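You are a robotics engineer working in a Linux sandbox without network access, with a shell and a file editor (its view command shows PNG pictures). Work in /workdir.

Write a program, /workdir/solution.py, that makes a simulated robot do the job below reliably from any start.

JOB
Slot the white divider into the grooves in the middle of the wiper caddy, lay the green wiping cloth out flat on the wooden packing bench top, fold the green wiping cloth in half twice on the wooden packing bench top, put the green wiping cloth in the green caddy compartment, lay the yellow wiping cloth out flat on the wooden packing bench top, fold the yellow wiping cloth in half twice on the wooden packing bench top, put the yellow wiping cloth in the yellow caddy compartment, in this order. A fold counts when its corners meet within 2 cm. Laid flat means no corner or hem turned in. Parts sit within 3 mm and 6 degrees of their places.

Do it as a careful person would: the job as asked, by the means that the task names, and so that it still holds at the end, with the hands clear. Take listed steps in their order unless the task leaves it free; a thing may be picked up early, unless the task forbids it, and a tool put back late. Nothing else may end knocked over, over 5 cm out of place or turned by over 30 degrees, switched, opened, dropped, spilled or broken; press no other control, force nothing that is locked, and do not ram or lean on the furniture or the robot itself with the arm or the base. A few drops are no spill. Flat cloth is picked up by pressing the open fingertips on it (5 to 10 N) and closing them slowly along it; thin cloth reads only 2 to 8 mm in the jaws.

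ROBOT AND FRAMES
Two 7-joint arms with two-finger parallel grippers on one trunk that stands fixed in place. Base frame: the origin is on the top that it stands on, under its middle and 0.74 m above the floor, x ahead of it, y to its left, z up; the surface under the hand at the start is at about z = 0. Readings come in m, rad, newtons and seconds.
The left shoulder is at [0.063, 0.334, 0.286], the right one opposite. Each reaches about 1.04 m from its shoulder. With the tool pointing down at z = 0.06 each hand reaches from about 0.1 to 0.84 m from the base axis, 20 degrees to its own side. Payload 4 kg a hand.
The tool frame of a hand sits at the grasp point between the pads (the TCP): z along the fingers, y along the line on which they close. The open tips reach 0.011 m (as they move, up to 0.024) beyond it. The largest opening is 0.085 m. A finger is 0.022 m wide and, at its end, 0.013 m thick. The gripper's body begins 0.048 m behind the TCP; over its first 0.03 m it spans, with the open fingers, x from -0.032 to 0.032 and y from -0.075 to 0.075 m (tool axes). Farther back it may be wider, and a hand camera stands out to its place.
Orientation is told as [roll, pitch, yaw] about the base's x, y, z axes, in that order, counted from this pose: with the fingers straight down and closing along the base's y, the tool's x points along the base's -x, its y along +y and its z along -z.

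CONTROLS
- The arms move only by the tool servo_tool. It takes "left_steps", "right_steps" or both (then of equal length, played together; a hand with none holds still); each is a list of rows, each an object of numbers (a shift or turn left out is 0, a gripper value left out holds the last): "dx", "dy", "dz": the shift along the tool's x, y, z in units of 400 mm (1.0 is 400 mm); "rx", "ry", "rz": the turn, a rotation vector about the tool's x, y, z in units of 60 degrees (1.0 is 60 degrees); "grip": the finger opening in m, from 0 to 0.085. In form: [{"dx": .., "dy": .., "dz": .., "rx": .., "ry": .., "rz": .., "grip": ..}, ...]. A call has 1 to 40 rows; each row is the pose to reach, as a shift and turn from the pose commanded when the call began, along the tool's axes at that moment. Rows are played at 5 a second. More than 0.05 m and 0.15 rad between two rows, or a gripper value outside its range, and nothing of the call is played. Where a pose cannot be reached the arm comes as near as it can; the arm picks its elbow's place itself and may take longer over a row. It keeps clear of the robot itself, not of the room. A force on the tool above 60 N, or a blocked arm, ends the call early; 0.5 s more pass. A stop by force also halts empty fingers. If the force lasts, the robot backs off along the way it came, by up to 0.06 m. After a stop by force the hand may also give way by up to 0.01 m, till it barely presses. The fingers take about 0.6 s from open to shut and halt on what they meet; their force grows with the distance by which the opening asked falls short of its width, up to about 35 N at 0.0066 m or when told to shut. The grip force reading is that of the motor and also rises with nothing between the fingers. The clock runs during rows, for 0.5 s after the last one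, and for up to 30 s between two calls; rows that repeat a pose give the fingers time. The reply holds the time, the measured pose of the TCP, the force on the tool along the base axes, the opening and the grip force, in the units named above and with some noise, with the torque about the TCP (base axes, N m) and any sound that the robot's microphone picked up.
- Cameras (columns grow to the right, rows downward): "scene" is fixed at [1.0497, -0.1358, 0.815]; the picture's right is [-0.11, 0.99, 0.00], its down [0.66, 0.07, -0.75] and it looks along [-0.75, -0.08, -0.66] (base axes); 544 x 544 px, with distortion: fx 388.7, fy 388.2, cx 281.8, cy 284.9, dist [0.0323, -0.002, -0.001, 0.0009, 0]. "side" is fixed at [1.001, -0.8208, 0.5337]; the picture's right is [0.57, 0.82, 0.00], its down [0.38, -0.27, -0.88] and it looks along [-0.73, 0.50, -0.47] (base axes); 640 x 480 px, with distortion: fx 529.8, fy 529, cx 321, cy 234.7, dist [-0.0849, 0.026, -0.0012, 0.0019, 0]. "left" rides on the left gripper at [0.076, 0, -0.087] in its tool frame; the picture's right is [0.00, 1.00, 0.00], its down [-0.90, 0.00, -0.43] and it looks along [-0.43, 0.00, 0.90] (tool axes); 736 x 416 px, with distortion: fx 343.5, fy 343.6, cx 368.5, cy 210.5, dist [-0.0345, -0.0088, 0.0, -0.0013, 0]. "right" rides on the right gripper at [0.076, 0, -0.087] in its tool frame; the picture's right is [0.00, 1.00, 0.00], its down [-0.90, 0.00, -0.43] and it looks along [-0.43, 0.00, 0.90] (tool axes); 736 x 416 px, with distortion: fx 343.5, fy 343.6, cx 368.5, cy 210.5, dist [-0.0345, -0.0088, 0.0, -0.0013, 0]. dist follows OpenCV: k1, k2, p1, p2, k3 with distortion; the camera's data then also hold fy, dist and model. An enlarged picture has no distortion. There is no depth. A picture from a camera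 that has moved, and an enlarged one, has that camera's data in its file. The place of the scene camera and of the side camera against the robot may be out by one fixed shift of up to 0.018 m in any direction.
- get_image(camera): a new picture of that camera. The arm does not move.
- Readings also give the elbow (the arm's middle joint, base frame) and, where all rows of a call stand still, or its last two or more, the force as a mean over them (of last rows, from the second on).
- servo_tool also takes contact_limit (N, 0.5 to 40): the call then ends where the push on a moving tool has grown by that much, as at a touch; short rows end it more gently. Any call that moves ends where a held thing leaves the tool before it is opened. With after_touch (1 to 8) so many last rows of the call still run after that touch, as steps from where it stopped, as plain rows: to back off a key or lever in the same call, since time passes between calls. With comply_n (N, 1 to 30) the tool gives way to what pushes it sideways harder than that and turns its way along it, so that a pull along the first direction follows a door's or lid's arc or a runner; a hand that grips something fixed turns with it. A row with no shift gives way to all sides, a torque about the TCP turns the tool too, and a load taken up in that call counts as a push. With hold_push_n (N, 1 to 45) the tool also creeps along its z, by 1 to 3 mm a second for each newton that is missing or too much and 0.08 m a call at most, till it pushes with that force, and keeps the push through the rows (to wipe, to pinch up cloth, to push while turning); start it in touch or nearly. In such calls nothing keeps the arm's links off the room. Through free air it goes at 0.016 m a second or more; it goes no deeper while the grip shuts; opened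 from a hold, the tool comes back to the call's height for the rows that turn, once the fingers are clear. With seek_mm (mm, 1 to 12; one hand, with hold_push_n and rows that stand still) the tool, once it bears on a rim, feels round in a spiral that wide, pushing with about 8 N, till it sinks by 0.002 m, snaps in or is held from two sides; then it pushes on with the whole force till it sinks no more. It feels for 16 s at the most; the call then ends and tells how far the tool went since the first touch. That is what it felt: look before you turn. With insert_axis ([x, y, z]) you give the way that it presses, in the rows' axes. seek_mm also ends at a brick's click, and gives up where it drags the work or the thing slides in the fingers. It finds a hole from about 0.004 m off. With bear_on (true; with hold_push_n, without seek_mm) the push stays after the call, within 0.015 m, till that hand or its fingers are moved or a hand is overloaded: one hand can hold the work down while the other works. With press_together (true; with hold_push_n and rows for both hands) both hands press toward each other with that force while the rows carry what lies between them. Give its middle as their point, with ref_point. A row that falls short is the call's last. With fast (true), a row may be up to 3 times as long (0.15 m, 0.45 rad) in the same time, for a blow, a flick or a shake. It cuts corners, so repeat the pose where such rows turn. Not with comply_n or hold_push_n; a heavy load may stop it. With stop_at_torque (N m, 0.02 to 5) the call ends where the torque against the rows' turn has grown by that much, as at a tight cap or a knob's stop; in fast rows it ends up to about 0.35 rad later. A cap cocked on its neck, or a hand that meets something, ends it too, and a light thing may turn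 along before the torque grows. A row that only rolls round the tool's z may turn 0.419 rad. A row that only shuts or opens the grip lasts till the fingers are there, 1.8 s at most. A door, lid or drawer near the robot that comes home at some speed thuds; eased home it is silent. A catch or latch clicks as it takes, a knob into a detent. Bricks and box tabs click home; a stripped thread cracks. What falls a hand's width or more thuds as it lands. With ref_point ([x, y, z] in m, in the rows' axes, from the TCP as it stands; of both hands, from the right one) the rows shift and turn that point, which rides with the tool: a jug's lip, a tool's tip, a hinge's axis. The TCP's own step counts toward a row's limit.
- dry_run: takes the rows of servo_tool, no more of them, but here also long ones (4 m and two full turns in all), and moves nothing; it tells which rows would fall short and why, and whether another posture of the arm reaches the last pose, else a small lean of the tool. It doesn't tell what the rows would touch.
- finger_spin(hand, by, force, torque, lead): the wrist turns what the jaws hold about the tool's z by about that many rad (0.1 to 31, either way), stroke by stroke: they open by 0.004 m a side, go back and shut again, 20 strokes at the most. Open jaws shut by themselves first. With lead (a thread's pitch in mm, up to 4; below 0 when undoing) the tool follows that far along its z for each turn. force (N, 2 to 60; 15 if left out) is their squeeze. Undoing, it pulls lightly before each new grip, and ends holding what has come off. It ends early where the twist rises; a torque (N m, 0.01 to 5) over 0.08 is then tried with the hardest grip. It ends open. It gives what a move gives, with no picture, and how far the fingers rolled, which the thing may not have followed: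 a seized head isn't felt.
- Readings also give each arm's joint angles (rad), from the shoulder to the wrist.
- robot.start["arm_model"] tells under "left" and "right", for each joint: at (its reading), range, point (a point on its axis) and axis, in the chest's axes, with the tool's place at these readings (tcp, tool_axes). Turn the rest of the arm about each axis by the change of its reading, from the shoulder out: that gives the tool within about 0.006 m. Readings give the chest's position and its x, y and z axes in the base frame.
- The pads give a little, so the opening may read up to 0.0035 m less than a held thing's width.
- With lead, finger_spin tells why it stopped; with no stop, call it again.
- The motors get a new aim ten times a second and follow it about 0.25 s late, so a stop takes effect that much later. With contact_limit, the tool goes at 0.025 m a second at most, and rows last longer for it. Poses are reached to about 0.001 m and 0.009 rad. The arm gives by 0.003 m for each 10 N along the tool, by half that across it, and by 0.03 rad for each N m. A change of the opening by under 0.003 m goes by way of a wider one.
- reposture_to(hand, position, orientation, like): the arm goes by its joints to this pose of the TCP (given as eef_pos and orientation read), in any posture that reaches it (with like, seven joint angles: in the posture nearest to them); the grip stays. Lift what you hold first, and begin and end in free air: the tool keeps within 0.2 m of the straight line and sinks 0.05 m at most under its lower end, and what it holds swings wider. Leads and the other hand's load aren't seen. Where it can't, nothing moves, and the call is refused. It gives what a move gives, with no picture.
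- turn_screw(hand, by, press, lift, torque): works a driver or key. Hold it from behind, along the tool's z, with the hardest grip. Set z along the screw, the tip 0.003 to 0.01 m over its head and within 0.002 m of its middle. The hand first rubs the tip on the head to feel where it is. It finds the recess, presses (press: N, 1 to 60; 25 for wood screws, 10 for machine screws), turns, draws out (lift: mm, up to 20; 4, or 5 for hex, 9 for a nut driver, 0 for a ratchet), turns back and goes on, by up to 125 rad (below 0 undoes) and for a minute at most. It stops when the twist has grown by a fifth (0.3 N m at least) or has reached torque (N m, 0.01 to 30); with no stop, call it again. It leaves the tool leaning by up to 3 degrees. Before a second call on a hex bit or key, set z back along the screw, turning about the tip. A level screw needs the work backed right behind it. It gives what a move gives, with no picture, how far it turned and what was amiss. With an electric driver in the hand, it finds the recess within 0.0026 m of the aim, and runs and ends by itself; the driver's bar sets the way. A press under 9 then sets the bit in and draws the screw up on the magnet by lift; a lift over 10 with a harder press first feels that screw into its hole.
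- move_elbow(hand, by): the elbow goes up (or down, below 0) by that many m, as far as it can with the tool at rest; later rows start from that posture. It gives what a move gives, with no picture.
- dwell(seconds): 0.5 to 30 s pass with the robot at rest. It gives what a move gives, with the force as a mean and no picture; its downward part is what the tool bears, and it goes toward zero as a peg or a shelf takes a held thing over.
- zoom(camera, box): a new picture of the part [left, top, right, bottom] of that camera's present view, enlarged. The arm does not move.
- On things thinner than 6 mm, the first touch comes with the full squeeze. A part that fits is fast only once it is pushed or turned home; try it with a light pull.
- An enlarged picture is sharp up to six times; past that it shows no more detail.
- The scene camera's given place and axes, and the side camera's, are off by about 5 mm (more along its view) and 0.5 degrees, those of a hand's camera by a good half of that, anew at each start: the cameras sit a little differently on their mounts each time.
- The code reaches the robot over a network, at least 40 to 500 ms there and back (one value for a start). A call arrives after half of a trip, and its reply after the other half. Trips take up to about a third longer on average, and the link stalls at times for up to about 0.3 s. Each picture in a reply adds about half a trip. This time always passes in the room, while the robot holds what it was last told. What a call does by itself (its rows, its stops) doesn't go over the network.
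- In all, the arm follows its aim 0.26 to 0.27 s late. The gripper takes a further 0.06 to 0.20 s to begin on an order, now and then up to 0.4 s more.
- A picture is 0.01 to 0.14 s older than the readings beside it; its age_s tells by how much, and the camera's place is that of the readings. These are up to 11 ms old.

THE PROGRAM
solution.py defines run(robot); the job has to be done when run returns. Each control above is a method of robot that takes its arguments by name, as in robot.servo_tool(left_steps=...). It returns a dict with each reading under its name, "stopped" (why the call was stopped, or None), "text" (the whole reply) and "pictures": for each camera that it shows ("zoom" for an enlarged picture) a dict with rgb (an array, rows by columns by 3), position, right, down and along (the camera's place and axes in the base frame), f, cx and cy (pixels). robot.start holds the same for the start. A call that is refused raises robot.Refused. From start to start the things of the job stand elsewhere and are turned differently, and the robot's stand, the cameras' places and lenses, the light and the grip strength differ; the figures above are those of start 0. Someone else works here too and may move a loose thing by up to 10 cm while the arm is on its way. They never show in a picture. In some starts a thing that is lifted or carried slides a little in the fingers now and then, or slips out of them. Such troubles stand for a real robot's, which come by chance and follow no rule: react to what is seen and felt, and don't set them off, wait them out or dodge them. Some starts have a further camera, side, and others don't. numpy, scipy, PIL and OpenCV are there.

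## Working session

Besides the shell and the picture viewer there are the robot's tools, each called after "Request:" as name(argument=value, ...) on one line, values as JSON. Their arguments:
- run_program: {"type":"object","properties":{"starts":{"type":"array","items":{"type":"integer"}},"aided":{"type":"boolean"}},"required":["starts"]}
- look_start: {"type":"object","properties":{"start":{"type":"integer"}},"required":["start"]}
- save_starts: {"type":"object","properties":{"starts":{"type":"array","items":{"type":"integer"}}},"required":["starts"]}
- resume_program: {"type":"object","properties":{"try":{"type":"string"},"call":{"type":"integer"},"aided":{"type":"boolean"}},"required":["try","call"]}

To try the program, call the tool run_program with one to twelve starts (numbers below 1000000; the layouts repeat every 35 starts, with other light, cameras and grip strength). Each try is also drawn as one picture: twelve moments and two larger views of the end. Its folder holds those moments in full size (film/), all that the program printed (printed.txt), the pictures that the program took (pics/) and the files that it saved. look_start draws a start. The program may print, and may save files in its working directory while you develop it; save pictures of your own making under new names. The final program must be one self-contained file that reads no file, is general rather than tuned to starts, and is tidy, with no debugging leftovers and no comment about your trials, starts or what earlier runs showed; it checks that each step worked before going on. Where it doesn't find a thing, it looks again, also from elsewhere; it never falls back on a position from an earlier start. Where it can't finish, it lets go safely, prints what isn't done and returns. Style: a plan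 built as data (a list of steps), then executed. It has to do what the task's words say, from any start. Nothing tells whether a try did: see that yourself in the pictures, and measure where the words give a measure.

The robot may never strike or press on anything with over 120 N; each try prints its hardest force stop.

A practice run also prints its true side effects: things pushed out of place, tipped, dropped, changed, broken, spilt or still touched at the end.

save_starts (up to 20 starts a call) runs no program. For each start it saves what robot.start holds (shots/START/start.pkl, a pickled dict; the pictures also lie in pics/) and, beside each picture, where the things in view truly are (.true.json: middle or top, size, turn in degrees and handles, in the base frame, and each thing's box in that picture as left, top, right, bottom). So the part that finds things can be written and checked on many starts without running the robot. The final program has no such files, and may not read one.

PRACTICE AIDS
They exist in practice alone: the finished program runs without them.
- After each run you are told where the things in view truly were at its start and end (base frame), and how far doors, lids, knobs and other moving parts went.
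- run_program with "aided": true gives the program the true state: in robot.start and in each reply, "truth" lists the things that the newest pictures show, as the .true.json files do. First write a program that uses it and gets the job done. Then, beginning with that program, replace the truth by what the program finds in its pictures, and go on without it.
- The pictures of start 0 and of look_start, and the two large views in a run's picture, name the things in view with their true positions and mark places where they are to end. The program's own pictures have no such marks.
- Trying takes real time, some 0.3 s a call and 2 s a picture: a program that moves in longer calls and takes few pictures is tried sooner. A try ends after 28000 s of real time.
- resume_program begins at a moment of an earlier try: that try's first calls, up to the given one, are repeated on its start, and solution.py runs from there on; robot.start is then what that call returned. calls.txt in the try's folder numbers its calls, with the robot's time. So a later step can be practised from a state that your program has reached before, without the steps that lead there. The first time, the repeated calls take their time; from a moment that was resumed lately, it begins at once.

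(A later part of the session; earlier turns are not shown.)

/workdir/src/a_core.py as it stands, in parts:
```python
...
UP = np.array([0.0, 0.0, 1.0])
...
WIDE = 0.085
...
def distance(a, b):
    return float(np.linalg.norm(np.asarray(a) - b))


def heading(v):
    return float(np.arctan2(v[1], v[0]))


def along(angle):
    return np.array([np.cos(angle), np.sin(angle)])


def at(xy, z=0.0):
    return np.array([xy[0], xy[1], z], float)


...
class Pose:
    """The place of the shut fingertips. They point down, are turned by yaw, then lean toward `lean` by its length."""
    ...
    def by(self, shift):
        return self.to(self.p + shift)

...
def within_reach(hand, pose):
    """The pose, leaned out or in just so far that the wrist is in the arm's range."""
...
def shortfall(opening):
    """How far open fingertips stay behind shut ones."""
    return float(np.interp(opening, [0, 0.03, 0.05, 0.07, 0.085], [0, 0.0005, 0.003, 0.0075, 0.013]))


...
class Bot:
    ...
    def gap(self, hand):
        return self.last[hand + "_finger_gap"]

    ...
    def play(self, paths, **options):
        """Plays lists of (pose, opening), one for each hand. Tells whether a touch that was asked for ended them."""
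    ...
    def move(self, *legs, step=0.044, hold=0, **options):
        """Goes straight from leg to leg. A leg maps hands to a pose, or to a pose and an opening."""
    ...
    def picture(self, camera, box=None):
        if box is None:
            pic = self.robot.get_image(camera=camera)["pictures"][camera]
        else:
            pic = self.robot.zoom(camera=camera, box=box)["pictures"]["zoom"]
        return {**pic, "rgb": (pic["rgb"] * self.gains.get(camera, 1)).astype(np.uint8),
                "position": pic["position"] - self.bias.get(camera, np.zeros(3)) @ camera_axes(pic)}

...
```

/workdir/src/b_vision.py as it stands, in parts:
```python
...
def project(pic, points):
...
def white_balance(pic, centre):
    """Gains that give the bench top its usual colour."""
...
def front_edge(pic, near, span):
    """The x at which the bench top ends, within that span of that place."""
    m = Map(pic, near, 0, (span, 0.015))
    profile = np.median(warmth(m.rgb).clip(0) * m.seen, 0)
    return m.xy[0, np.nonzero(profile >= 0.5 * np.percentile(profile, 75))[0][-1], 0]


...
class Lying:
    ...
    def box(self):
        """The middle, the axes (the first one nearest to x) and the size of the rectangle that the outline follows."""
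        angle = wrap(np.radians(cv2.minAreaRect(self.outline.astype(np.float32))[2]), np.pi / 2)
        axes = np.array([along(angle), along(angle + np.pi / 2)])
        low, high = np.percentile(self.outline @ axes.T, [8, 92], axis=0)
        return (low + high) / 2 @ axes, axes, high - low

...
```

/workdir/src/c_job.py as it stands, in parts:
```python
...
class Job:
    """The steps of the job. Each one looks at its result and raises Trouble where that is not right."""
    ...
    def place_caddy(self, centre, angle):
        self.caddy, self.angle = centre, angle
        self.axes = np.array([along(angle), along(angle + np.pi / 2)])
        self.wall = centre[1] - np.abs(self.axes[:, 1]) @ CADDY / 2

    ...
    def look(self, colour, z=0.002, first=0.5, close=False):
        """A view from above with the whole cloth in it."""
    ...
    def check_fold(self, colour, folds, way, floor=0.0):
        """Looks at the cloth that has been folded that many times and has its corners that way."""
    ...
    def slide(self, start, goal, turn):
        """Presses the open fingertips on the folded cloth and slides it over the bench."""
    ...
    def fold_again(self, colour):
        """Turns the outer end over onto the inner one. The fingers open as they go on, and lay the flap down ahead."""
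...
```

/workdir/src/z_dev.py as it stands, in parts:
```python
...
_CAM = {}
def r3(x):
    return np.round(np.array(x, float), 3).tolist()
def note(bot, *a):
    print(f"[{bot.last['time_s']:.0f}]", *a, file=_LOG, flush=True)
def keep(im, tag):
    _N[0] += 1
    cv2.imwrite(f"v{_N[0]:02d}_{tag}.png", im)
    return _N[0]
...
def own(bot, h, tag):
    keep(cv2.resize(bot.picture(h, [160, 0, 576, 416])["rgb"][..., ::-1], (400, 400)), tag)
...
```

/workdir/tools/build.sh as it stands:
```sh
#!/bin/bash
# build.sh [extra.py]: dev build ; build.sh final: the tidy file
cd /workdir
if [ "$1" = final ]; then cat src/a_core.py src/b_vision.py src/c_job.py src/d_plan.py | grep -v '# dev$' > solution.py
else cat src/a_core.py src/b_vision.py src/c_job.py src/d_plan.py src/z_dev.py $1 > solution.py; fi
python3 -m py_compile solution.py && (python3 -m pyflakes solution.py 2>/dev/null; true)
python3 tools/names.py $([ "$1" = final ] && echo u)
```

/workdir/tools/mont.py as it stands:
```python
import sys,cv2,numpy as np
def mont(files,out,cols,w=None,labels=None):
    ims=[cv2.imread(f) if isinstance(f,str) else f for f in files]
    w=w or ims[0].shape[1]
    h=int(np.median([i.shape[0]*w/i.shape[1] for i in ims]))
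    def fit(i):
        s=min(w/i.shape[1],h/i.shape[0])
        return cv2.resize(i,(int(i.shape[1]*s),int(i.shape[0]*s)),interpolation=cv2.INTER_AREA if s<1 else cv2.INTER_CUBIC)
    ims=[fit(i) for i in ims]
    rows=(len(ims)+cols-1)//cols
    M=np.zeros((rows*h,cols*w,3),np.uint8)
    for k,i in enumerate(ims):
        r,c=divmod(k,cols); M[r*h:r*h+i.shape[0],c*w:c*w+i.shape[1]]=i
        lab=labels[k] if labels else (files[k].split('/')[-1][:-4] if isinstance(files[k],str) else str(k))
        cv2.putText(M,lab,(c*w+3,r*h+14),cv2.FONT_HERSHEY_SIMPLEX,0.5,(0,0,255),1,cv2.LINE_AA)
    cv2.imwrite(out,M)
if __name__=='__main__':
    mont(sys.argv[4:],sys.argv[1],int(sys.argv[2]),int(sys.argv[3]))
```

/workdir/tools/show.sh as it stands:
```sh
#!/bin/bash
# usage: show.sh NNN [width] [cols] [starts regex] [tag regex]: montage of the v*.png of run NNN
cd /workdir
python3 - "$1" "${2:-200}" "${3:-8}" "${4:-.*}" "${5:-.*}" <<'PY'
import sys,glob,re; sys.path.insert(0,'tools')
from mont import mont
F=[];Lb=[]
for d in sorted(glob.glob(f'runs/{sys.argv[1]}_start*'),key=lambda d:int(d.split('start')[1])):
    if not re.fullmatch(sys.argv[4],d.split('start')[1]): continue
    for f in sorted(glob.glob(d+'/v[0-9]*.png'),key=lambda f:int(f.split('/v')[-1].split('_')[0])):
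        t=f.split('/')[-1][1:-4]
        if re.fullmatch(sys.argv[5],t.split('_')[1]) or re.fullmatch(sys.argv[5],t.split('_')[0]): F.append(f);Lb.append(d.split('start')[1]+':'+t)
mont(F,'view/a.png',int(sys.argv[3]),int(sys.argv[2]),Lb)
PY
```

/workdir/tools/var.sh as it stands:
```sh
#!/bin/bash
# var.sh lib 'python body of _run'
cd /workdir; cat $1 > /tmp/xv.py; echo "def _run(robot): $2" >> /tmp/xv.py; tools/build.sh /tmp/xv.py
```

```bash
cd /workdir; for s in 213 224; do echo == $s; cut -c1-150 runs/110_start$s/log.txt | grep -v -E "spread|settle|^\[[0-9]+\] pinch|^ |Trace" | sed -e 's/flaws \[[^]]*\] //' ; done | head -330
```

```text
== 213
[0] STEP find the caddy and the cloths
[30] caddy [0.345, -0.085] 0.002 edge 0.572 [0.404, 0.19] 0.972 bias {'left': [-0.003, -0.004, -0.001], 'right': [0.003, 0.001, 0.0]}
[30] STEP slot the divider into the caddy
[41] divider [0.3322, 0.1655, -175.7829, 0.1789, 0.0157]
[59] in [0.344, -0.083, 0.019] [0.5, 0.7, 0.5]
[64] seated [-0.0012, 0.0012, 0.0039, -0.0004]
[64] STEP lay the green cloth out flat
[71] look 1 g area 0.366 at [0.438, -0.605] hems [14.5] box [0.214, 0.164] misfit [0.061, 0.063] relief 0.99
[71] PICK flaw 3.6 right
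[86]   !right p=[0.401, -0.578, 0.359] miss=0.003 0.01 f=[0.0, -0.1, 0.6] gap=0.0001 q=[-0.57, 0.27, 0.09, 1.3, -0.02, 1.59, 1.64] stopped in row 8 (r
[86] TROUBLE stopped in row 8 (right hand): the held thing left the tool; the commanded pose is now the measured one
[104] look 2 g area 0.219 at [0.425, -0.568] hems [] box [0.14, 0.15] misfit [0.045, 0.05] relief 0.86
[104] PICK flaw 4.406 right
[146] look 3 g area 0.274 at [0.302, 0.22] hems [9.3] box [0.193, 0.129] misfit [0.037, 0.042] relief 0.68
[146] RELAY cost 9.273 span 0.16 turn 1.607 way -1.0
[151]   !right p=[0.274, 0.24, 0.007] miss=0.013 0.08 f=[7.5, -22.4, 4.3] gap=0.0428 q=[1.35, 0.94, 0.1, 1.32, 0.1, 0.81, -1.43] None
[165]   !left p=[0.387, 0.245, 0.043] miss=0.258 1.60 f=[0.3, 0.0, 0.3] gap=0.0024 q=[0.1, 0.55, -0.18, 2.07, 0.11, 0.64, -0.36] stopped in row 4 (rig
[165]   !right p=[0.265, 0.253, 0.044] miss=0.316 1.60 f=[0.8, 1.7, 2.6] gap=0.0 q=[1.39, 0.92, 0.11, 1.23, 0.13, 0.95, -1.39] stopped in row 4 (right
[165] TROUBLE stopped in row 4 (right hand): the held thing left the tool; the commanded pose is now the measured one
[168]   !right p=[0.264, 0.251, 0.09] miss=0.060 0.00 f=[0.0, -0.9, -0.2] gap=0.0499 q=[1.11, 0.92, -0.48, 1.18, 0.63, 1.16, -1.68] None
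[178] look 4 g area 0.273 at [0.308, 0.231] hems [11.5] box [0.181, 0.135] misfit [0.037, 0.039] relief 0.77
[178] PICK flaw 1.979 right
[216] look 5 g area 0.460 at [0.316, 0.163] hems [5.6] box [0.2, 0.186] misfit [0.031, 0.036] relief 0.87
[216] RELAY cost 6.627 span 0.134 turn -0.552 way 1.0
[255] look 6 g area 0.674 at [0.426, 0.173] hems [3.4] box [0.273, 0.189] misfit [0.017, 0.024] relief 0.18
[255] RELAY cost 3.285 span 0.233 turn -1.594 way -1.0
[303] look 7 g area 1.018 at [0.395, 0.173] hems [2.2] box [0.277, 0.276] misfit [0.015, 0.019] relief 0.12
[303] RELAY cost 2.815 span 0.206 turn -1.575 way -1.0
[346] look 8 g area 0.914 at [0.404, 0.215] hems [2.5] box [0.258, 0.275] misfit [0.024, 0.016] relief 0.73
[346] IRON left [-0.989, 0.147] 0.08
[364] look 9 g area 0.937 at [0.353, 0.216] hems [2.6] box [0.263, 0.275] misfit [0.018, 0.01] relief 0.59
[364] IRON right [-0.999, 0.053] 0.08
[378] look 10 g area 0.933 at [0.303, 0.202] hems [2.5] box [0.26, 0.277] misfit [0.016, 0.01] relief 0.66
[378] RELAY cost 3.567 span 0.219 turn -1.345 way -1.0
[396]   !left p=[0.198, 0.111, 0.031] miss=0.380 1.34 f=[-0.4, -0.3, 0.6] gap=0.0022 q=[0.67, 0.48, -0.43, 2.44, 0.65, 0.32, -1.42] stopped in row 3 (
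[396]   !right p=[0.388, 0.072, 0.031] miss=0.271 1.34 f=[0.4, 1.8, 1.9] gap=0.0002 q=[0.94, 0.77, 0.1, 1.59, -0.09, 0.78, -1.07] stopped in row 3 (ri
[396] TROUBLE stopped in row 3 (right hand): the held thing left the tool; the commanded pose is now the measured one
[410] look 11 g area 0.897 at [0.288, 0.181] hems [2.3] box [0.264, 0.267] misfit [0.025, 0.017] relief 0.60
[410] IRON right [-0.65, -0.76] 0.08
[424] look 12 g area 0.951 at [0.263, 0.148] hems [3.0] box [0.269, 0.273] misfit [0.012, 0.012] relief 0.44
[424] IRON right [-0.996, 0.091] 0.068
[439] look 13 g area 1.003 at [0.243, 0.153] hems [2.9] box [0.277, 0.275] misfit [0.008, 0.009] relief 0.14
[439] RELAY cost 5.828 span 0.14 turn 1.618 way -1.0
[480] look 14 g area 0.719 at [0.404, 0.156] hems [2.5] box [0.279, 0.214] misfit [0.046, 0.062] relief 0.54
[480] RELAY cost 2.839 span 0.265 turn 1.616 way -1.0
[499]   !left p=[0.42, 0.309, 0.293] miss=0.015 0.12 f=[-0.2, -0.7, 0.8] gap=0.0023 q=[-0.18, 0.14, -0.28, 1.68, 0.05, 1.32, -1.59] stopped in row 17 
[499]   !right p=[0.389, 0.078, 0.29] miss=0.017 0.11 f=[0.9, -1.0, 0.2] gap=0.0 q=[0.65, 0.57, -0.45, 1.11, 0.24, 1.52, 0.44] stopped in row 17 (righ
[499] TROUBLE stopped in row 17 (right hand): the held thing left the tool; the commanded pose is now the measured one
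[519] look 15 g area 0.593 at [0.409, 0.177] hems [7.4] box [0.309, 0.186] misfit [0.074, 0.1] relief 0.57
[519] PICK flaw 1.319 right
[557] look 16 g area 0.638 at [0.365, 0.194] hems [2.7] box [0.278, 0.188] misfit [0.035, 0.039] relief 0.50
[557] RELAY cost 3.915 span 0.276 turn 0.97 way 1.0
[595] look 17 g area 1.010 at [0.423, 0.19] hems [2.5] box [0.272, 0.279] misfit [0.005, 0.005] relief 0.27
[595] FLAT
[595] STEP fold the green cloth in half
[625] look 18 g area 0.520 at [0.433, 0.205] hems [2.7] box [0.279, 0.141] misfit [0.006, 0.004] relief 0.27
[625] FOLD 1 extra [0.004, 0.003] overhang 0.005 gap 0.0 misfit [0.006, 0.004] relief 0.265
[625] STEP fold the green cloth in half again
[625] EDGE 0.57 0.572 off [-0.021, -0.004] -0.013 droop 0.0
[637] look 19 g area 0.512 at [0.449, 0.208] hems [3.1] box [0.274, 0.14] misfit [0.006, 0.004] relief 0.26
[637] EDGE 0.571 0.572 off [-0.002, -0.002] -0.007 droop 0.005
[644] scooped 0.0032 23.0 [0.2, 0.1, 4.3] lean 0.62
[649] placed 0.0029 0.12 [0.452, 0.208] -0.007
[654] look 21 g area 0.262 at [0.378, 0.21] hems [9.6] box [0.142, 0.139] misfit [0.004, 0.005] relief 0.58
[654] FOLD 2 extra [0.004, 0.001] overhang 0.009 gap 0.009 misfit [0.004, 0.005] relief 0.585
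[654] STEP put the green cloth in its compartment
[665] caddy [0.344, -0.085] 0.005
[665] EDGE 0.572 0.572 off [-0.152, 0.001] 0.0 droop 0.0
[680] look 24 g area 0.258 at [0.528, 0.208] hems [9.2] box [0.141, 0.139] misfit [0.005, 0.007] relief 0.54
[680] EDGE 0.57 0.572 off [0.001, -0.001] 0.0 droop 0.001
[688] scooped 0.0116 23.1 [0.3, 1.0, 0.0] lean 0.62
[695] look 27 g area 0.237 at [0.529, 0.208] hems [11.5] box [0.13, 0.139] misfit [0.008, 0.01] relief 0.52
[695] EDGE 0.57 0.572 off [0.008, -0.001] 0.009 droop 0.012
[706] look 29 g area 0.255 at [0.528, 0.209] hems [9.8] box [0.139, 0.139] misfit [0.006, 0.008] relief 0.52
[706] EDGE 0.57 0.572 off [0.002, -0.0] -0.0 droop 0.003
[715] scooped 0.0109 21.5 [-0.9, -0.2, 0.3] lean 0.62
[722] look 32 g area 0.235 at [0.529, 0.21] hems [11.2] box [0.129, 0.139] misfit [0.01, 0.012] relief 0.53
[722] EDGE 0.57 0.572 off [0.009, 0.001] 0.0 droop 0.013
[733] look 34 g area 0.258 at [0.527, 0.209] hems [9.5] box [0.139, 0.139] misfit [0.006, 0.008] relief 0.55
[733] EDGE 0.57 0.572 off [0.001, -0.001] 0.0 droop 0.003
[741] scooped 0.0121 22.0 [-0.3, -0.8, 1.0] lean 0.62
[749] look 37 g area 0.230 at [0.529, 0.209] hems [13.9] box [0.127, 0.139] misfit [0.012, 0.015] relief 0.52
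[749] FAILED the cloth could not be taken at the bench's edge
[754] STEP lay the green cloth out flat
[757] look 39 g area 0.234 at [0.529, 0.21] hems [12.7] box [0.128, 0.14] misfit [0.011, 0.014] relief 0.51
[757] RELAY cost 11.908 span 0.137 turn -0.016 way -1.0
[793] look 40 g area 0.525 at [0.41, 0.179] hems [3.2] box [0.279, 0.148] misfit [0.016, 0.019] relief 0.23
[793] RELAY cost 3.484 span 0.27 turn 1.53 way -1.0
[832] look 41 g area 0.575 at [0.371, 0.191] hems [3.4] box [0.156, 0.282] misfit [0.01, 0.011] relief 0.64
[832] RELAY cost 4.239 span 0.278 turn -0.074 way 1.0
[870] look 42 g area 0.501 at [0.471, 0.188] hems [7.5] box [0.161, 0.271] misfit [0.029, 0.033] relief 0.55
[870] RELAY cost 7.437 span 0.192 turn 0.215 way -1.0
[913] look 43 g area 0.633 at [0.364, 0.148] hems [4.4] box [0.181, 0.276] misfit [0.027, 0.031] relief 0.64
[913] RELAY cost 8.508 span 0.268 turn -0.2 way 1.0
[952] look 44 g area 0.993 at [0.441, 0.202] hems [2.8] box [0.276, 0.274] misfit [0.017, 0.022] relief 0.24
[952] IRON left [0.574, 0.819] 0.08
[966] look 45 g area 0.993 at [0.449, 0.215] hems [3.3] box [0.272, 0.277] misfit [0.011, 0.012] relief 0.28
[966] IRON left [0.994, 0.108] 0.08
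[984] look 46 g area 0.970 at [0.451, 0.217] hems [3.2] box [0.265, 0.276] misfit [0.011, 0.014] relief 0.41
[984] RELAY cost 2.899 span 0.246 turn -1.508 way -1.0
[1024] look 47 g area 0.999 at [0.416, 0.178] hems [2.4] box [0.275, 0.276] misfit [0.01, 0.013] relief 0.18
[1024] RELAY cost 3.092 span 0.272 turn -1.568 way -1.0
[1064] look 48 g area 1.019 at [0.408, 0.187] hems [2.0] box [0.277, 0.277] misfit [0.006, 0.007] relief 0.11
[1064] FLAT
[1064] STEP fold the green cloth in half
[1098] look 49 g area 0.523 at [0.43, 0.204] hems [2.0] box [0.281, 0.139] misfit [0.005, 0.005] relief 0.09
[1098] FOLD 1 extra [0.005, 0.001] overhang 0.004 gap 0.0 misfit [0.005, 0.005] relief 0.094
[1098] STEP fold the green cloth in half again
[1098] EDGE 0.571 0.572 off [-0.024, -0.006] 0.005 droop 0.0
[1110] look 50 g area 0.521 at [0.452, 0.209] hems [2.2] box [0.278, 0.14] misfit [0.007, 0.005] relief 0.10
[1110] EDGE 0.57 0.572 off [0.0, -0.001] 0.0 droop 0.003
[1117] scooped 0.0027 22.3 [0.2, -0.4, 0.2] lean 0.62
[1122] placed 0.0027 0.121 [0.453, 0.209] 0.0
[1127] look 52 g area 0.263 at [0.379, 0.21] hems [9.6] box [0.14, 0.142] misfit [0.005, 0.007] relief 0.45
[1127] FOLD 2 extra [0.002, 0.003] overhang 0.004 gap 0.008 misfit [0.005, 0.007] relief 0.451
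[1127] STEP put the green cloth in its compartment
[1138] caddy [0.344, -0.085] 0.006
[1138] EDGE 0.572 0.572 off [-0.152, 0.0] 0.038 droop 0.0
[1153] look 55 g area 0.259 at [0.528, 0.209] hems [9.5] box [0.139, 0.141] misfit [0.006, 0.008] relief 0.42
[1153] EDGE 0.57 0.572 off [0.0, -0.0] 0.0 droop 0.001
[1162] scooped 0.013 21.1 [0.5, 0.1, -0.4] lean 0.62
[1169] look 58 g area 0.243 at [0.529, 0.209] hems [11.2] box [0.131, 0.141] misfit [0.009, 0.012] relief 0.36
[1169] EDGE 0.57 0.572 off [0.006, 0.0] 0.0 droop 0.009
[1180] look 60 g area 0.254 at [0.528, 0.209] hems [9.6] box [0.136, 0.141] misfit [0.008, 0.01] relief 0.34
[1180] EDGE 0.57 0.572 off [0.002, -0.001] -0.042 droop 0.004
[1188] scooped 0.0126 21.5 [-0.7, 0.4, 0.5] lean 0.62
[1195] look 63 g area 0.247 at [0.529, 0.209] hems [9.8] box [0.133, 0.141] misfit [0.01, 0.013] relief 0.33
[1195] EDGE 0.57 0.572 off [0.005, -0.001] -0.056 droop 0.007
[1206] look 65 g area 0.255 at [0.528, 0.21] hems [9.5] box [0.136, 0.14] misfit [0.006, 0.008] relief 0.34
[1206] EDGE 0.57 0.572 off [0.002, 0.0] 0.0 droop 0.004
[1214] scooped 0.0119 22.3 [0.3, -0.1, -0.3] lean 0.62
[1221] look 68 g area 0.238 at [0.529, 0.209] hems [9.5] box [0.129, 0.141] misfit [0.009, 0.013] relief 0.35
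[1221] FAILED the cloth could not be taken at the bench's edge
[1227] STEP lay the green cloth out flat
[1233] look 70 g area 0.244 at [0.529, 0.21] hems [9.5] box [0.131, 0.142] misfit [0.009, 0.011] relief 0.36
[1233] RELAY cost 8.738 span 0.141 turn 0.023 way -1.0
[1248] TROUBLE a pinch missed the cloth
[1263] look 71 g area 0.237 at [0.53, 0.211] hems [13.8] box [0.131, 0.139] misfit [0.01, 0.013] relief 0.37
[1263] PICK flaw 1.094 right
[1300] look 72 g area 0.277 at [0.295, 0.169] hems [7.0] box [0.208, 0.105] misfit [0.019, 0.028] relief 0.74
[1300] RELAY cost 6.807 span 0.132 turn 1.438 way -1.0
SystemError: dev time limit

== 224
[0] STEP find the caddy and the cloths
[25]   !right p=[0.343, 0.247, 0.28] miss=0.022 0.05 f=[-0.4, 0.2, 1.2] gap=0.0851 q=[0.77, 0.76, -0.72, 0.93, 0.41, 1.37, 0.21] None
[36] caddy [0.345, 0.315] 0.001 edge 0.568 [0.4, 0.04] 0.964 bias {'left': [-0.003, 0.006, 0.001], 'right': [-0.001, 0.003, 0.001]}
[36] STEP slot the divider into the caddy
[44] divider [0.3209, 0.5288, 108.3241, 0.1766, 0.0157]
[66] in [0.345, 0.317, 0.02] [0.4, 0.1, -1.2]
[72] in wiggled [0.344, 0.317, 0.02] [0.3, 1.2, 1.1]
[85] FAILED the divider did not go down in its grooves
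[90] STEP find the caddy and the cloths
[111] caddy [0.344, 0.316] 0.001 edge 0.57 [0.402, 0.041] 0.964 bias {'left': [-0.003, 0.006, 0.001], 'right': [-0.001, 0.003, 0.001]}
[111] STEP slot the divider into the caddy
[120] divider [0.3208, 0.5293, 108.3563, 0.177, 0.0156]
[142] in [0.344, 0.317, 0.02] [-0.6, -0.2, -0.6]
[148] in wiggled [0.342, 0.317, 0.02] [0.1, 0.7, 0.3]
[160] FAILED the divider did not go down in its grooves
[166] STEP find the caddy and the cloths
[190] caddy [0.342, 0.318] -0.002 edge 0.569 [0.401, 0.043] 0.964 bias {'left': [-0.003, 0.006, 0.001], 'right': [-0.001, 0.003, 0.001]}
[190] STEP slot the divider into the caddy
[198] divider [0.3214, 0.5292, 108.7964, 0.1766, 0.0157]
[219] in [0.343, 0.32, 0.017] [0.3, -0.1, 0.6]
[227] seated [-0.0004, -0.0, 0.0024, -0.0006]
[227] STEP lay the green cloth out flat
[232] look 1 g area 0.330 at [0.406, -0.254] hems [21.3] box [0.222, 0.139] misfit [0.045, 0.046] relief 0.96
[232] PICK flaw 1.694 right
[265] look 2 g area 0.491 at [0.363, 0.024] hems [8.5] box [0.314, 0.149] misfit [0.059, 0.077] relief 0.48
[265] RELAY cost 8.352 span 0.261 turn -1.747 way -1.0
[305] look 3 g area 0.554 at [0.363, 0.075] hems [3.4] box [0.261, 0.184] misfit [0.055, 0.078] relief 0.60
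[305] RELAY cost 5.038 span 0.274 turn 0.926 way 1.0
[344] look 4 g area 0.930 at [0.431, 0.046] hems [3.5] box [0.273, 0.269] misfit [0.036, 0.051] relief 0.36
[344] RELAY cost 6.314 span 0.254 turn 1.552 way -1.0
[379] look 5 g area 0.985 at [0.404, 0.016] hems [1.9] box [0.27, 0.278] misfit [0.008, 0.011] relief 0.35
[379] RELAY cost 2.366 span 0.263 turn 1.719 way -1.0
[396]   !left p=[0.543, 0.106, 0.049] miss=0.294 1.71 f=[1.3, -1.7, 5.1] gap=0.0001 q=[0.27, 0.79, -0.28, 1.51, 0.26, 0.87, -0.48] stopped in row 4 (l
[396]   !right p=[0.31, 0.14, 0.048] miss=0.344 1.72 f=[1.2, 1.4, 3.2] gap=0.0023 q=[1.23, 0.78, 0.26, 1.53, -0.25, 0.86, -0.95] stopped in row 4 (lef
[396] TROUBLE stopped in row 4 (left hand): the held thing left the tool; the commanded pose is now the measured one
[408] look 6 g area 0.873 at [0.404, 0.036] hems [3.0] box [0.264, 0.27] misfit [0.033, 0.043] relief 0.45
[408] RELAY cost 4.078 span 0.241 turn -1.363 way -1.0
[443] look 7 g area 1.019 at [0.392, 0.066] hems [2.6] box [0.277, 0.277] misfit [0.004, 0.005] relief 0.12
[443] FLAT
[443] STEP fold the green cloth in half
[473] look 8 g area 0.513 at [0.423, 0.089] hems [2.8] box [0.278, 0.137] misfit [0.006, 0.003] relief 0.11
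[473] FOLD 1 extra [0.001, -0.001] overhang 0.0 gap 0.008 misfit [0.006, 0.003] relief 0.111
[473] STEP fold the green cloth in half again
[473] EDGE 0.569 0.569 off [-0.029, -0.003] 0.0 droop 0.0
[485] look 9 g area 0.507 at [0.451, 0.092] hems [2.8] box [0.274, 0.138] misfit [0.007, 0.003] relief 0.16
[485] EDGE 0.569 0.569 off [-0.0, -0.001] -0.009 droop 0.004
[498] scooped 0.0095 41.9 [-0.2, -0.9, -0.2] lean 0.53
[510] look 11 g area 0.483 at [0.453, 0.092] hems [2.6] box [0.261, 0.138] misfit [0.007, 0.005] relief 0.35
[510] EDGE 0.569 0.569 off [0.008, -0.001] 0.016 droop 0.017
[521] look 12 g area 0.497 at [0.45, 0.091] hems [2.9] box [0.268, 0.138] misfit [0.005, 0.004] relief 0.26
[521] EDGE 0.569 0.569 off [0.002, -0.001] 0.009 droop 0.01
[534] scooped 0.0027 21.3 [0.2, 0.3, 2.5] lean 0.54
[539] placed 0.0027 0.116 [0.455, 0.091] 0.009
[549] look 14 g area 0.261 at [0.384, 0.09] hems [7.6] box [0.145, 0.138] misfit [0.013, 0.012] relief 0.69
[549] FOLD 2 extra [0.006, -0.001] overhang 0.009 gap 0.024 misfit [0.013, 0.012] relief 0.688
[549] FAILED the corners do not meet
[557] STEP lay the green cloth out flat
[561] look 17 g area 0.263 at [0.384, 0.089] hems [6.2] box [0.145, 0.139] misfit [0.012, 0.011] relief 0.66
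[561] RELAY cost 6.042 span 0.134 turn -1.547 way -1.0
[601] look 18 g area 0.331 at [0.334, 0.007] hems [8.3] box [0.136, 0.215] misfit [0.04, 0.054] relief 0.57
[601] RELAY cost 9.267 span 0.174 turn -0.402 way 1.0
[635] look 19 g area 0.341 at [0.47, 0.041] hems [7.8] box [0.154, 0.204] misfit [0.046, 0.064] relief 0.44
[635] RELAY cost 7.173 span 0.19 turn -0.358 way -1.0
[670] look 20 g area 0.326 at [0.309, 0.011] hems [] box [0.154, 0.202] misfit [0.049, 0.066] relief 0.67
[670] PICK flaw 1.471 right
[701] look 21 g area 0.409 at [0.323, 0.017] hems [5.1] box [0.271, 0.131] misfit [0.044, 0.056] relief 0.65
[701] RELAY cost 5.022 span 0.188 turn 1.87 way -1.0
[743] look 22 g area 0.534 at [0.346, -0.002] hems [8.5] box [0.213, 0.247] misfit [0.067, 0.085] relief 0.47
[743] RELAY cost 11.273 span 0.182 turn 0.12 way -1.0
[786] look 23 g area 0.944 at [0.385, 0.005] hems [3.1] box [0.278, 0.271] misfit [0.045, 0.063] relief 0.42
[786] RELAY cost 2.769 span 0.242 turn 1.542 way -1.0
[822] look 24 g area 0.958 at [0.409, 0.059] hems [2.2] box [0.266, 0.275] misfit [0.013, 0.012] relief 0.40
[822] IRON left [-0.998, 0.07] 0.08
[838] look 25 g area 0.996 at [0.369, 0.069] hems [2.4] box [0.273, 0.275] misfit [0.005, 0.007] relief 0.23
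[838] RELAY cost 3.51 span 0.264 turn -1.7 way -1.0
[879] look 26 g area 0.970 at [0.419, 0.045] hems [2.3] box [0.273, 0.274] misfit [0.018, 0.011] relief 0.40
[879] IRON left [-1.0, 0.021] 0.08
[893] look 27 g area 0.990 at [0.372, 0.037] hems [2.1] box [0.274, 0.275] misfit [0.015, 0.007] relief 0.22
[893] RELAY cost 1.339 span 0.276 turn -1.403 way -1.0
[927] look 28 g area 1.024 at [0.412, 0.046] hems [1.7] box [0.278, 0.276] misfit [0.004, 0.006] relief 0.08
[927] FLAT
[927] STEP fold the green cloth in half
[953] look 29 g area 0.513 at [0.427, 0.088] hems [3.3] box [0.278, 0.138] misfit [0.005, 0.007] relief 0.14
[953] FOLD 1 extra [0.001, -0.001] overhang 0.0 gap 0.01 misfit [0.005, 0.007] relief 0.14
[953] STEP fold the green cloth in half again
[953] EDGE 0.569 0.569 off [-0.025, -0.004] -0.004 droop 0.0
[966] look 30 g area 0.507 at [0.451, 0.091] hems [3.8] box [0.275, 0.139] misfit [0.008, 0.011] relief 0.20
[966] EDGE 0.569 0.569 off [-0.001, -0.001] -0.004 droop 0.004
[978] scooped 0.003 45.1 [1.2, 0.6, 4.3] lean 0.54
[982] placed 0.0025 0.12 [0.452, 0.091] -0.004
[992] look 32 g area 0.259 at [0.38, 0.093] hems [6.1] box [0.14, 0.139] misfit [0.003, 0.004] relief 0.16
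[992] FOLD 2 extra [0.001, 0.0] overhang 0.0 gap 0.006 misfit [0.003, 0.004] relief 0.161
[992] STEP put the green cloth in its compartment
[1009] caddy [0.342, 0.32] -0.001
[1009] EDGE 0.569 0.569 off [-0.148, 0.0] 0.0 droop 0.0
[1024] look 35 g area 0.255 at [0.527, 0.092] hems [6.0] box [0.138, 0.138] misfit [0.003, 0.005] relief 0.20
[1024] EDGE 0.569 0.569 off [0.0, 0.0] 0.0 droop 0.002
[1036] scooped 0.0042 44.6 [-0.4, -0.3, 2.4] lean 0.54
[1046] inside 0.0036 44.9 [0.2, 0.7, 4.7]
[1050] look 38 g area 0.267 at [0.433, 0.331] hems [5.9] box [0.14, 0.143] misfit [0.003, 0.004] relief 0.14
[1050] FOLD 2 extra [0.002, 0.004] overhang 0.006 gap 0.01 misfit [0.003, 0.004] relief 0.141
[1050] STOW off [-0.004, 0.011] [0.077, 0.083]
[1050] STEP lay the yellow cloth out flat
[1053] look 41 y area 0.261 at [0.152, -0.219] hems [] box [0.173, 0.148] misfit [0.063, 0.066] relief 0.80
[1053] PICK flaw 2.041 right
[1091] look 42 y area 0.479 at [0.332, 0.023] hems [10.4] box [0.277, 0.16] misfit [0.041, 0.058] relief 0.70
[1091] RELAY cost 10.202 span 0.154 turn 1.18 way -1.0
[1129] look 43 y area 0.601 at [0.349, 0.011] hems [1.9] box [0.204, 0.271] misfit [0.061, 0.082] relief 0.46
[1129] RELAY cost 2.959 span 0.273 turn -0.584 way 1.0
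[1163] look 44 y area 0.985 at [0.412, 0.038] hems [2.2] box [0.273, 0.274] misfit [0.009, 0.009] relief 0.19
[1163] FLAT
[1163] STEP fold the yellow cloth in half
[1189] look 45 y area 0.515 at [0.428, 0.087] hems [2.6] box [0.277, 0.141] misfit [0.005, 0.007] relief 0.22
[1189] FOLD 1 extra [0.003, 0.004] overhang 0.005 gap 0.0 misfit [0.005, 0.007] relief 0.221
[1189] STEP fold the yellow cloth in half again
[1189] EDGE 0.569 0.569 off [-0.026, -0.005] 0.0 droop 0.0
[1202] look 46 y area 0.507 at [0.45, 0.091] hems [2.7] box [0.273, 0.14] misfit [0.006, 0.008] relief 0.24
[1202] EDGE 0.569 0.569 off [-0.001, -0.002] 0.004 droop 0.004
[1213] scooped 0.0027 45.0 [-1.8, -0.4, 3.6] lean 0.54
[1218] placed 0.0027 0.12 [0.452, 0.09] 0.004
[1228] look 48 y area 0.263 at [0.38, 0.091] hems [5.9] box [0.14, 0.141] misfit [0.005, 0.006] relief 0.18
[1228] FOLD 2 extra [0.003, 0.004] overhang 0.004 gap 0.009 misfit [0.005, 0.006] relief 0.176
[1228] STEP put the yellow cloth in its compartment
[1244] caddy [0.342, 0.32] -0.001
[1244] EDGE 0.569 0.569 off [-0.148, -0.002] 0.013 droop 0.0
[1260] look 51 y area 0.259 at [0.526, 0.092] hems [6.2] box [0.138, 0.14] misfit [0.004, 0.005] relief 0.17
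[1260] EDGE 0.569 0.569 off [-0.001, -0.001] 0.001 droop 0.002
[1272] scooped 0.0039 44.7 [-0.5, 0.6, 1.0] lean 0.54
[1282] inside 0.0037 44.9 [-0.5, -0.4, 0.8]
[1286] look 54 y area 0.256 at [0.239, 0.325] hems [5.8] box [0.138, 0.139] misfit [0.004, 0.003] relief 0.19
[1286] FOLD 2 extra [0.001, 0.002] overhang 0.001 gap 0.0 misfit [0.004, 0.003] relief 0.19
[1286] STOW off [-0.009, 0.005] [0.082, 0.076]
```

```bash
cd /workdir; python3 - <<'EOF'
import cv2,glob,numpy as np
def lab(f,t=None):
    im=cv2.resize(cv2.imread(f),(400,400)); cv2.putText(im,f.split('start')[1].replace('.png',''),(5,20),0,0.6,(0,0,255),2); return im
R='runs/110_start'
fs=[R+'210/v36_shut.png',R+'211/v20_fine.png',R+'211/v21_shut.png',R+'211/v23_fine.png',R+'213/v25_fine.png',R+'213/v26_shut.png',R+'213/v28_fine.png',R+'213/v31_shut.png',R+'213/v56_fine.png',R+'213/v57_shut.png',R+'224/v10_shut.png',R+'211/v41_shut.png']
ims=[lab(f) for f in fs]
cv2.imwrite('view/a.png',np.vstack([np.hstack(ims[i:i+4]) for i in range(0,len(ims),4)]))
EOF
```

```text
(no output)
```

View /workdir/view/a.png

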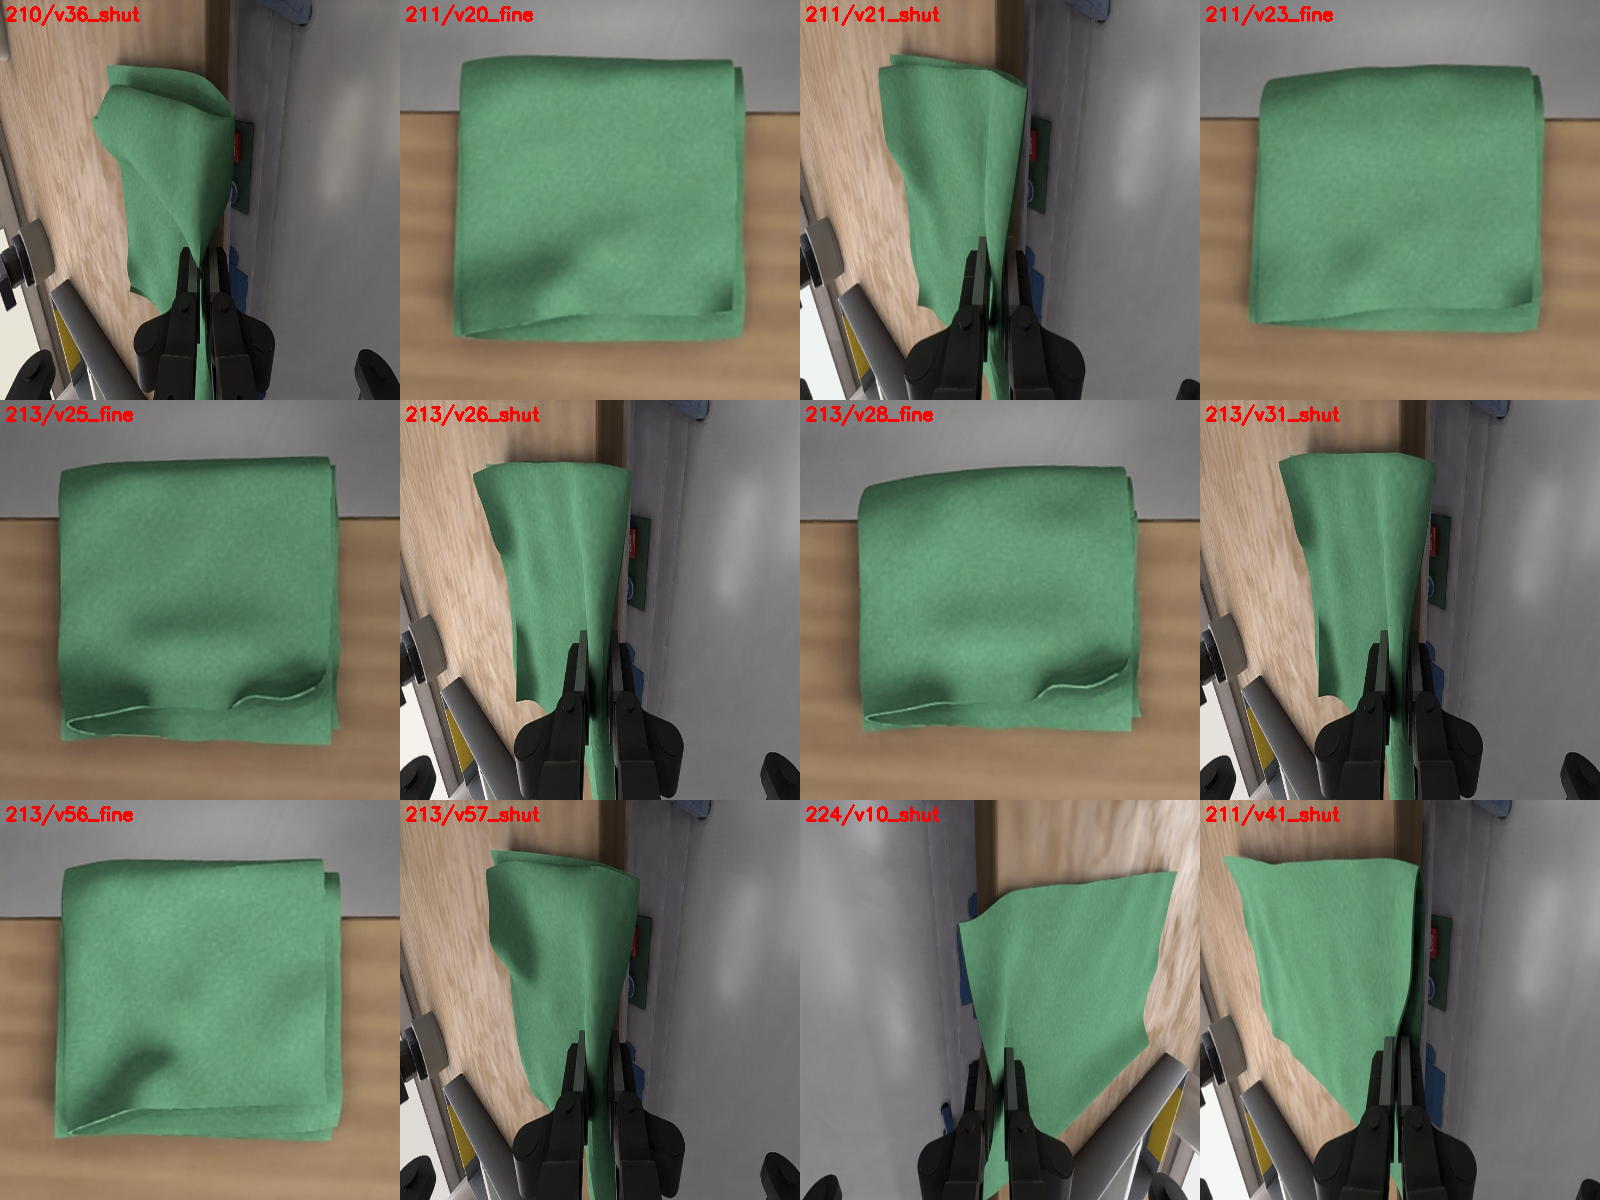

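```bash
cd /workdir; grep -n -E " (41[0-9]|42[0-2])(\.[0-9])? ?s" runs/110_start211/calls.txt | head; sed -n 1,3p runs/110_start211/calls.txt; awk 'NR>=135 && NR<=160' runs/110_start211/calls.txt | cut -c1-140; ls runs/110_start211/pics | head -8
```

```text
138:138 411.3 s servo_tool
139:139 412.6 s servo_tool
140:140 416.4 s servo_tool
141:141 416.6 s zoom
142:142 421.7 s servo_tool
1 5.0 s servo_tool
2 6.1 s servo_tool
3 6.3 s get_image
135 401.0 s reposture_to
136 403.2 s reposture_to
137 408.2 s servo_tool
138 411.3 s servo_tool
139 412.6 s servo_tool
140 416.4 s servo_tool
141 416.6 s zoom
142 421.7 s servo_tool
143 423.6 s servo_tool
144 432.2 s servo_tool
145 433.3 s servo_tool
146 435.2 s servo_tool
147 437.1 s servo_tool
148 440.2 s servo_tool
149 441.5 s servo_tool
150 443.1 s servo_tool
151 447.6 s servo_tool
152 447.8 s zoom
153 452.7 s servo_tool
154 455.4 s servo_tool
155 456.5 s servo_tool
156 459.8 s servo_tool
157 460.0 s zoom
158 462.5 s servo_tool
159 467.4 s servo_tool
160 467.5 s zoom
000_left.json
000_left.png
000_right.json
000_right.png
000_scene.json
000_scene.png
000_side.json
000_side.png
```

```bash
cd /workdir; cat > /tmp/xj.py <<'EOF'
def setup(robot):
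    job = Job(robot); job.place_caddy(np.array([0.345, -0.089]), -0.01); job.edge = 0.561; job.lane = 0.21; job.work = np.array([0.393, 0.191]); job.side = 1
    job.half = {"green": 1, "yellow": -1}; job.cloth_side = 0.2795
    job.bot.bias = {"left": np.array([-0.003, -0.003, -0.001]), "right": np.array([-0.001, -0.001, 0])}
    job.bot.gains["left"] = white_balance(job.bot.picture("left"), (0.3, 0.2))
    job.bot.gains["right"] = white_balance(job.bot.picture("right"), (0.35, -0.35))
    job.where["green"] = np.array([0.418, 0.206])
    return job
VIEW = Pose((0.61, 0.02, 0.05), np.pi / 2, (0, 1.0))
def viewer(bot):
    bot.move({"right": Pose((0.6, -0.05, 0.25), np.pi * 0.75, (0, 0.5))}, {"right": VIEW.by(0.1 * UP)}, {"right": VIEW})
    _CAM["v"] = bot.picture("right")
def unview(bot):
    bot.move({"right": VIEW.by(0.15 * UP)}, {"right": Pose((0.6, -0.05, 0.25), np.pi * 0.75, (0, 0.5))})
def side(bot, tag, point=(0.565, 0.21, 0.005), half=0.06):
    pic = _CAM["v"]; u = project(pic, point); r = half * pic["f"] / distance(point, pic["position"])
    keep(cv2.resize(bot.picture("right", [int(v) for v in (*(u - r), *(u + r))])["rgb"][::-1, ::-1, ::-1], (400, 400)), tag)
def position(job, flap, size):
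    for _ in range(3):
        centre, (u, _), seen = job.view.box()
        centre += u * (size[0] - seen[0]) / 2
        edge = np.median([job.edge] + [front_edge(job.view.pic, (job.edge, centre[1] + s), 0.025) for s in (-0.1, 0.1)])
        goal = np.array([edge + flap - size[0] / 2, job.lane])
        note(job.bot, "EDGE", r3(edge), "off", r3(centre - goal), "droop", r3(size[0] - seen[0]))
        if (np.abs(centre - goal) > (0.004, 0.02)).any() or abs(heading(u)) > 0.07:
            job.slide(centre, goal, -heading(u)); job.where["green"] = goal; job.look("green", job.view.z, 0.36)
        else: break
    return centre + u * (edge - centre[0]) / u[0], u
def trial(job, rim, out, make, stops=(), tag="s", back=True):
    def pose(ahead, z, opening, lean):
        tip = Pose(at(rim + ahead * out, z), np.pi + job.side * np.pi / 2 + heading(out), -lean * out)
        return tip.by(tip.R[:, 2] * shortfall(opening) - at(out * np.cos(lean), -np.sin(lean)) * opening / 2)
    bot = job.bot; lean = 0.62
    path = make(0.009 - WIDE * np.sin(lean))
    rows, above = [(pose(*row[:3], row[3] if len(row) > 3 else lean), row[2]) for row in path], within_reach("left", pose(0.04, 0.06, WIDE, lean))
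    bot.move({"left": (above, WIDE)})
    if stops: viewer(bot)
    k = 0
    for s in stops:
        bot.play({"left": rows[k:s + 1]}); k = s + 1
        side(bot, tag); note(bot, tag, s, r3(path[s]), bot.gap("left"), bot.last["left_ft_force"])
    if k < len(rows): bot.play({"left": rows[k:]})
    bot.move({"left": (bot.aim["left"], 0)}, hold=1)
    note(bot, "scooped", tag, bot.gap("left"), bot.last["left_finger_force"], bot.last["left_ft_force"])
    if stops: side(bot, tag); unview(bot)
    own(bot, "left", tag)
    if back:
        bot.play({"left": rows[::-1]}); bot.move({"left": above})
        job.look("green", job.view.z, 0.36)
SHUT = (0.064, 0.052, 0.04, 0.028, 0.018, 0.009, 0, 0)
def now(low):
    return [(0.04, 0.005, WIDE), (0.034, -0.022, WIDE), (0.022, low, WIDE), (0.01, low, WIDE), (0.004, low, WIDE), (0.004, low, WIDE),
            (0.009, -0.028, WIDE), (0.012, -0.019, WIDE), (0.011, -0.01, WIDE), (0.008, -0.002, WIDE), (0.005, 0.004, 0.075)] + [(0.003, 0.006, o) for o in SHUT]
def old(low):
    return [(0.042, 0.005, WIDE), (0.036, -0.022, WIDE), (0.025, low, WIDE), (0.014, low, WIDE), (0.01, low, WIDE),
            (0.01, -0.026, WIDE), (0.01, -0.016, WIDE), (0.009, -0.006, WIDE), (0.007, 0.001, 0.075)] + [(0.004, 0.005, o) for o in SHUT]
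def go(robot):
    job = setup(robot); job.check_fold("green", 1, -along(np.pi / 2))
    with suppress(Trouble): job.fold_again("green")
    size = job.view.box()[2]
    trial(job, *position(job, 0.029, size), now, (2, 5, 7, 9, 10, 13, 15), "a")
    trial(job, *position(job, 0.029, size), old, (), "b")
    trial(job, *position(job, 0.036, size), now, (5, 7, 10), "c")
EOF
tools/var.sh /tmp/xj.py 'go(robot)'
```

```text
undefined set() set()
```

Request:
resume_program(try="110_start211", call=151)

```text
start 211: the program ran to its end; ended at 420 s after 4 calls; force stops 0; side effects: none; picture: runs/111_start211/film.png
truly, at the start (base frame, m): white divider middle [0.487, 0.121, 0.018], turned 96.0 degrees; green wiping cloth middle [0.454, -0.647, 0.015]; wooden packing bench top top [0.17, -0.225, 0.0], turned -90.0 degrees; green caddy compartment top [0.44, -0.085, 0.004], turned 90.0 degrees; yellow wiping cloth middle [0.125, -0.607, 0.021]; yellow caddy compartment top [0.25, -0.085, 0.004], turned 90.0 degrees; wiper caddy middle [0.345, -0.085, 0.02], turned 90.0 degrees
truly, at the end (base frame, m): white divider middle [0.344, -0.086, 0.022], turned 90.0 degrees; green wiping cloth middle [0.331, 0.181, 0.019]; wooden packing bench top top [0.17, -0.225, 0.0], turned -90.0 degrees; green caddy compartment top [0.44, -0.085, 0.004], turned 90.0 degrees; yellow wiping cloth middle [0.125, -0.607, 0.021]; yellow caddy compartment top [0.25, -0.085, 0.004], turned 90.0 degrees; wiper caddy middle [0.345, -0.085, 0.02], turned 90.0 degrees
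truly, parts that move: filler tool head slides from 0 (shut) to 40 (open) mm: 0 at the start, 0 to 0 on the way, 0 at the end; filler carriage slides from 0 (shut) to 407 (open) mm: 0 at the start, 0 to 0 on the way, 0 at the end
EXC Trouble('the cloth does not lie smooth')
```

```bash
cd /workdir; cat runs/111_start211/log.txt | head -5; tools/show.sh 111 400 4; cat runs/111_start211/calls.txt | tail -5
```

```text
[420] look 1 g area 0.264 at [0.332, 0.165] flaws [4.0, 4.3, 8.3, 10.8] hems [13.1] box [0.157, 0.167] misfit [0.052, 0.067] relief 1.50
[420] FOLD 1 extra [-0.122, 0.028] overhang 0.056 gap 0.0 misfit [0.052, 0.067] relief 1.501
Traceback (most recent call last):
  File "solution.py", line 1298, in run
    _run(robot)
151 418.1 s servo_tool
152 418.3 s get_image
153 418.6 s get_image
154 419.8 s servo_tool
155 420.0 s zoom
```

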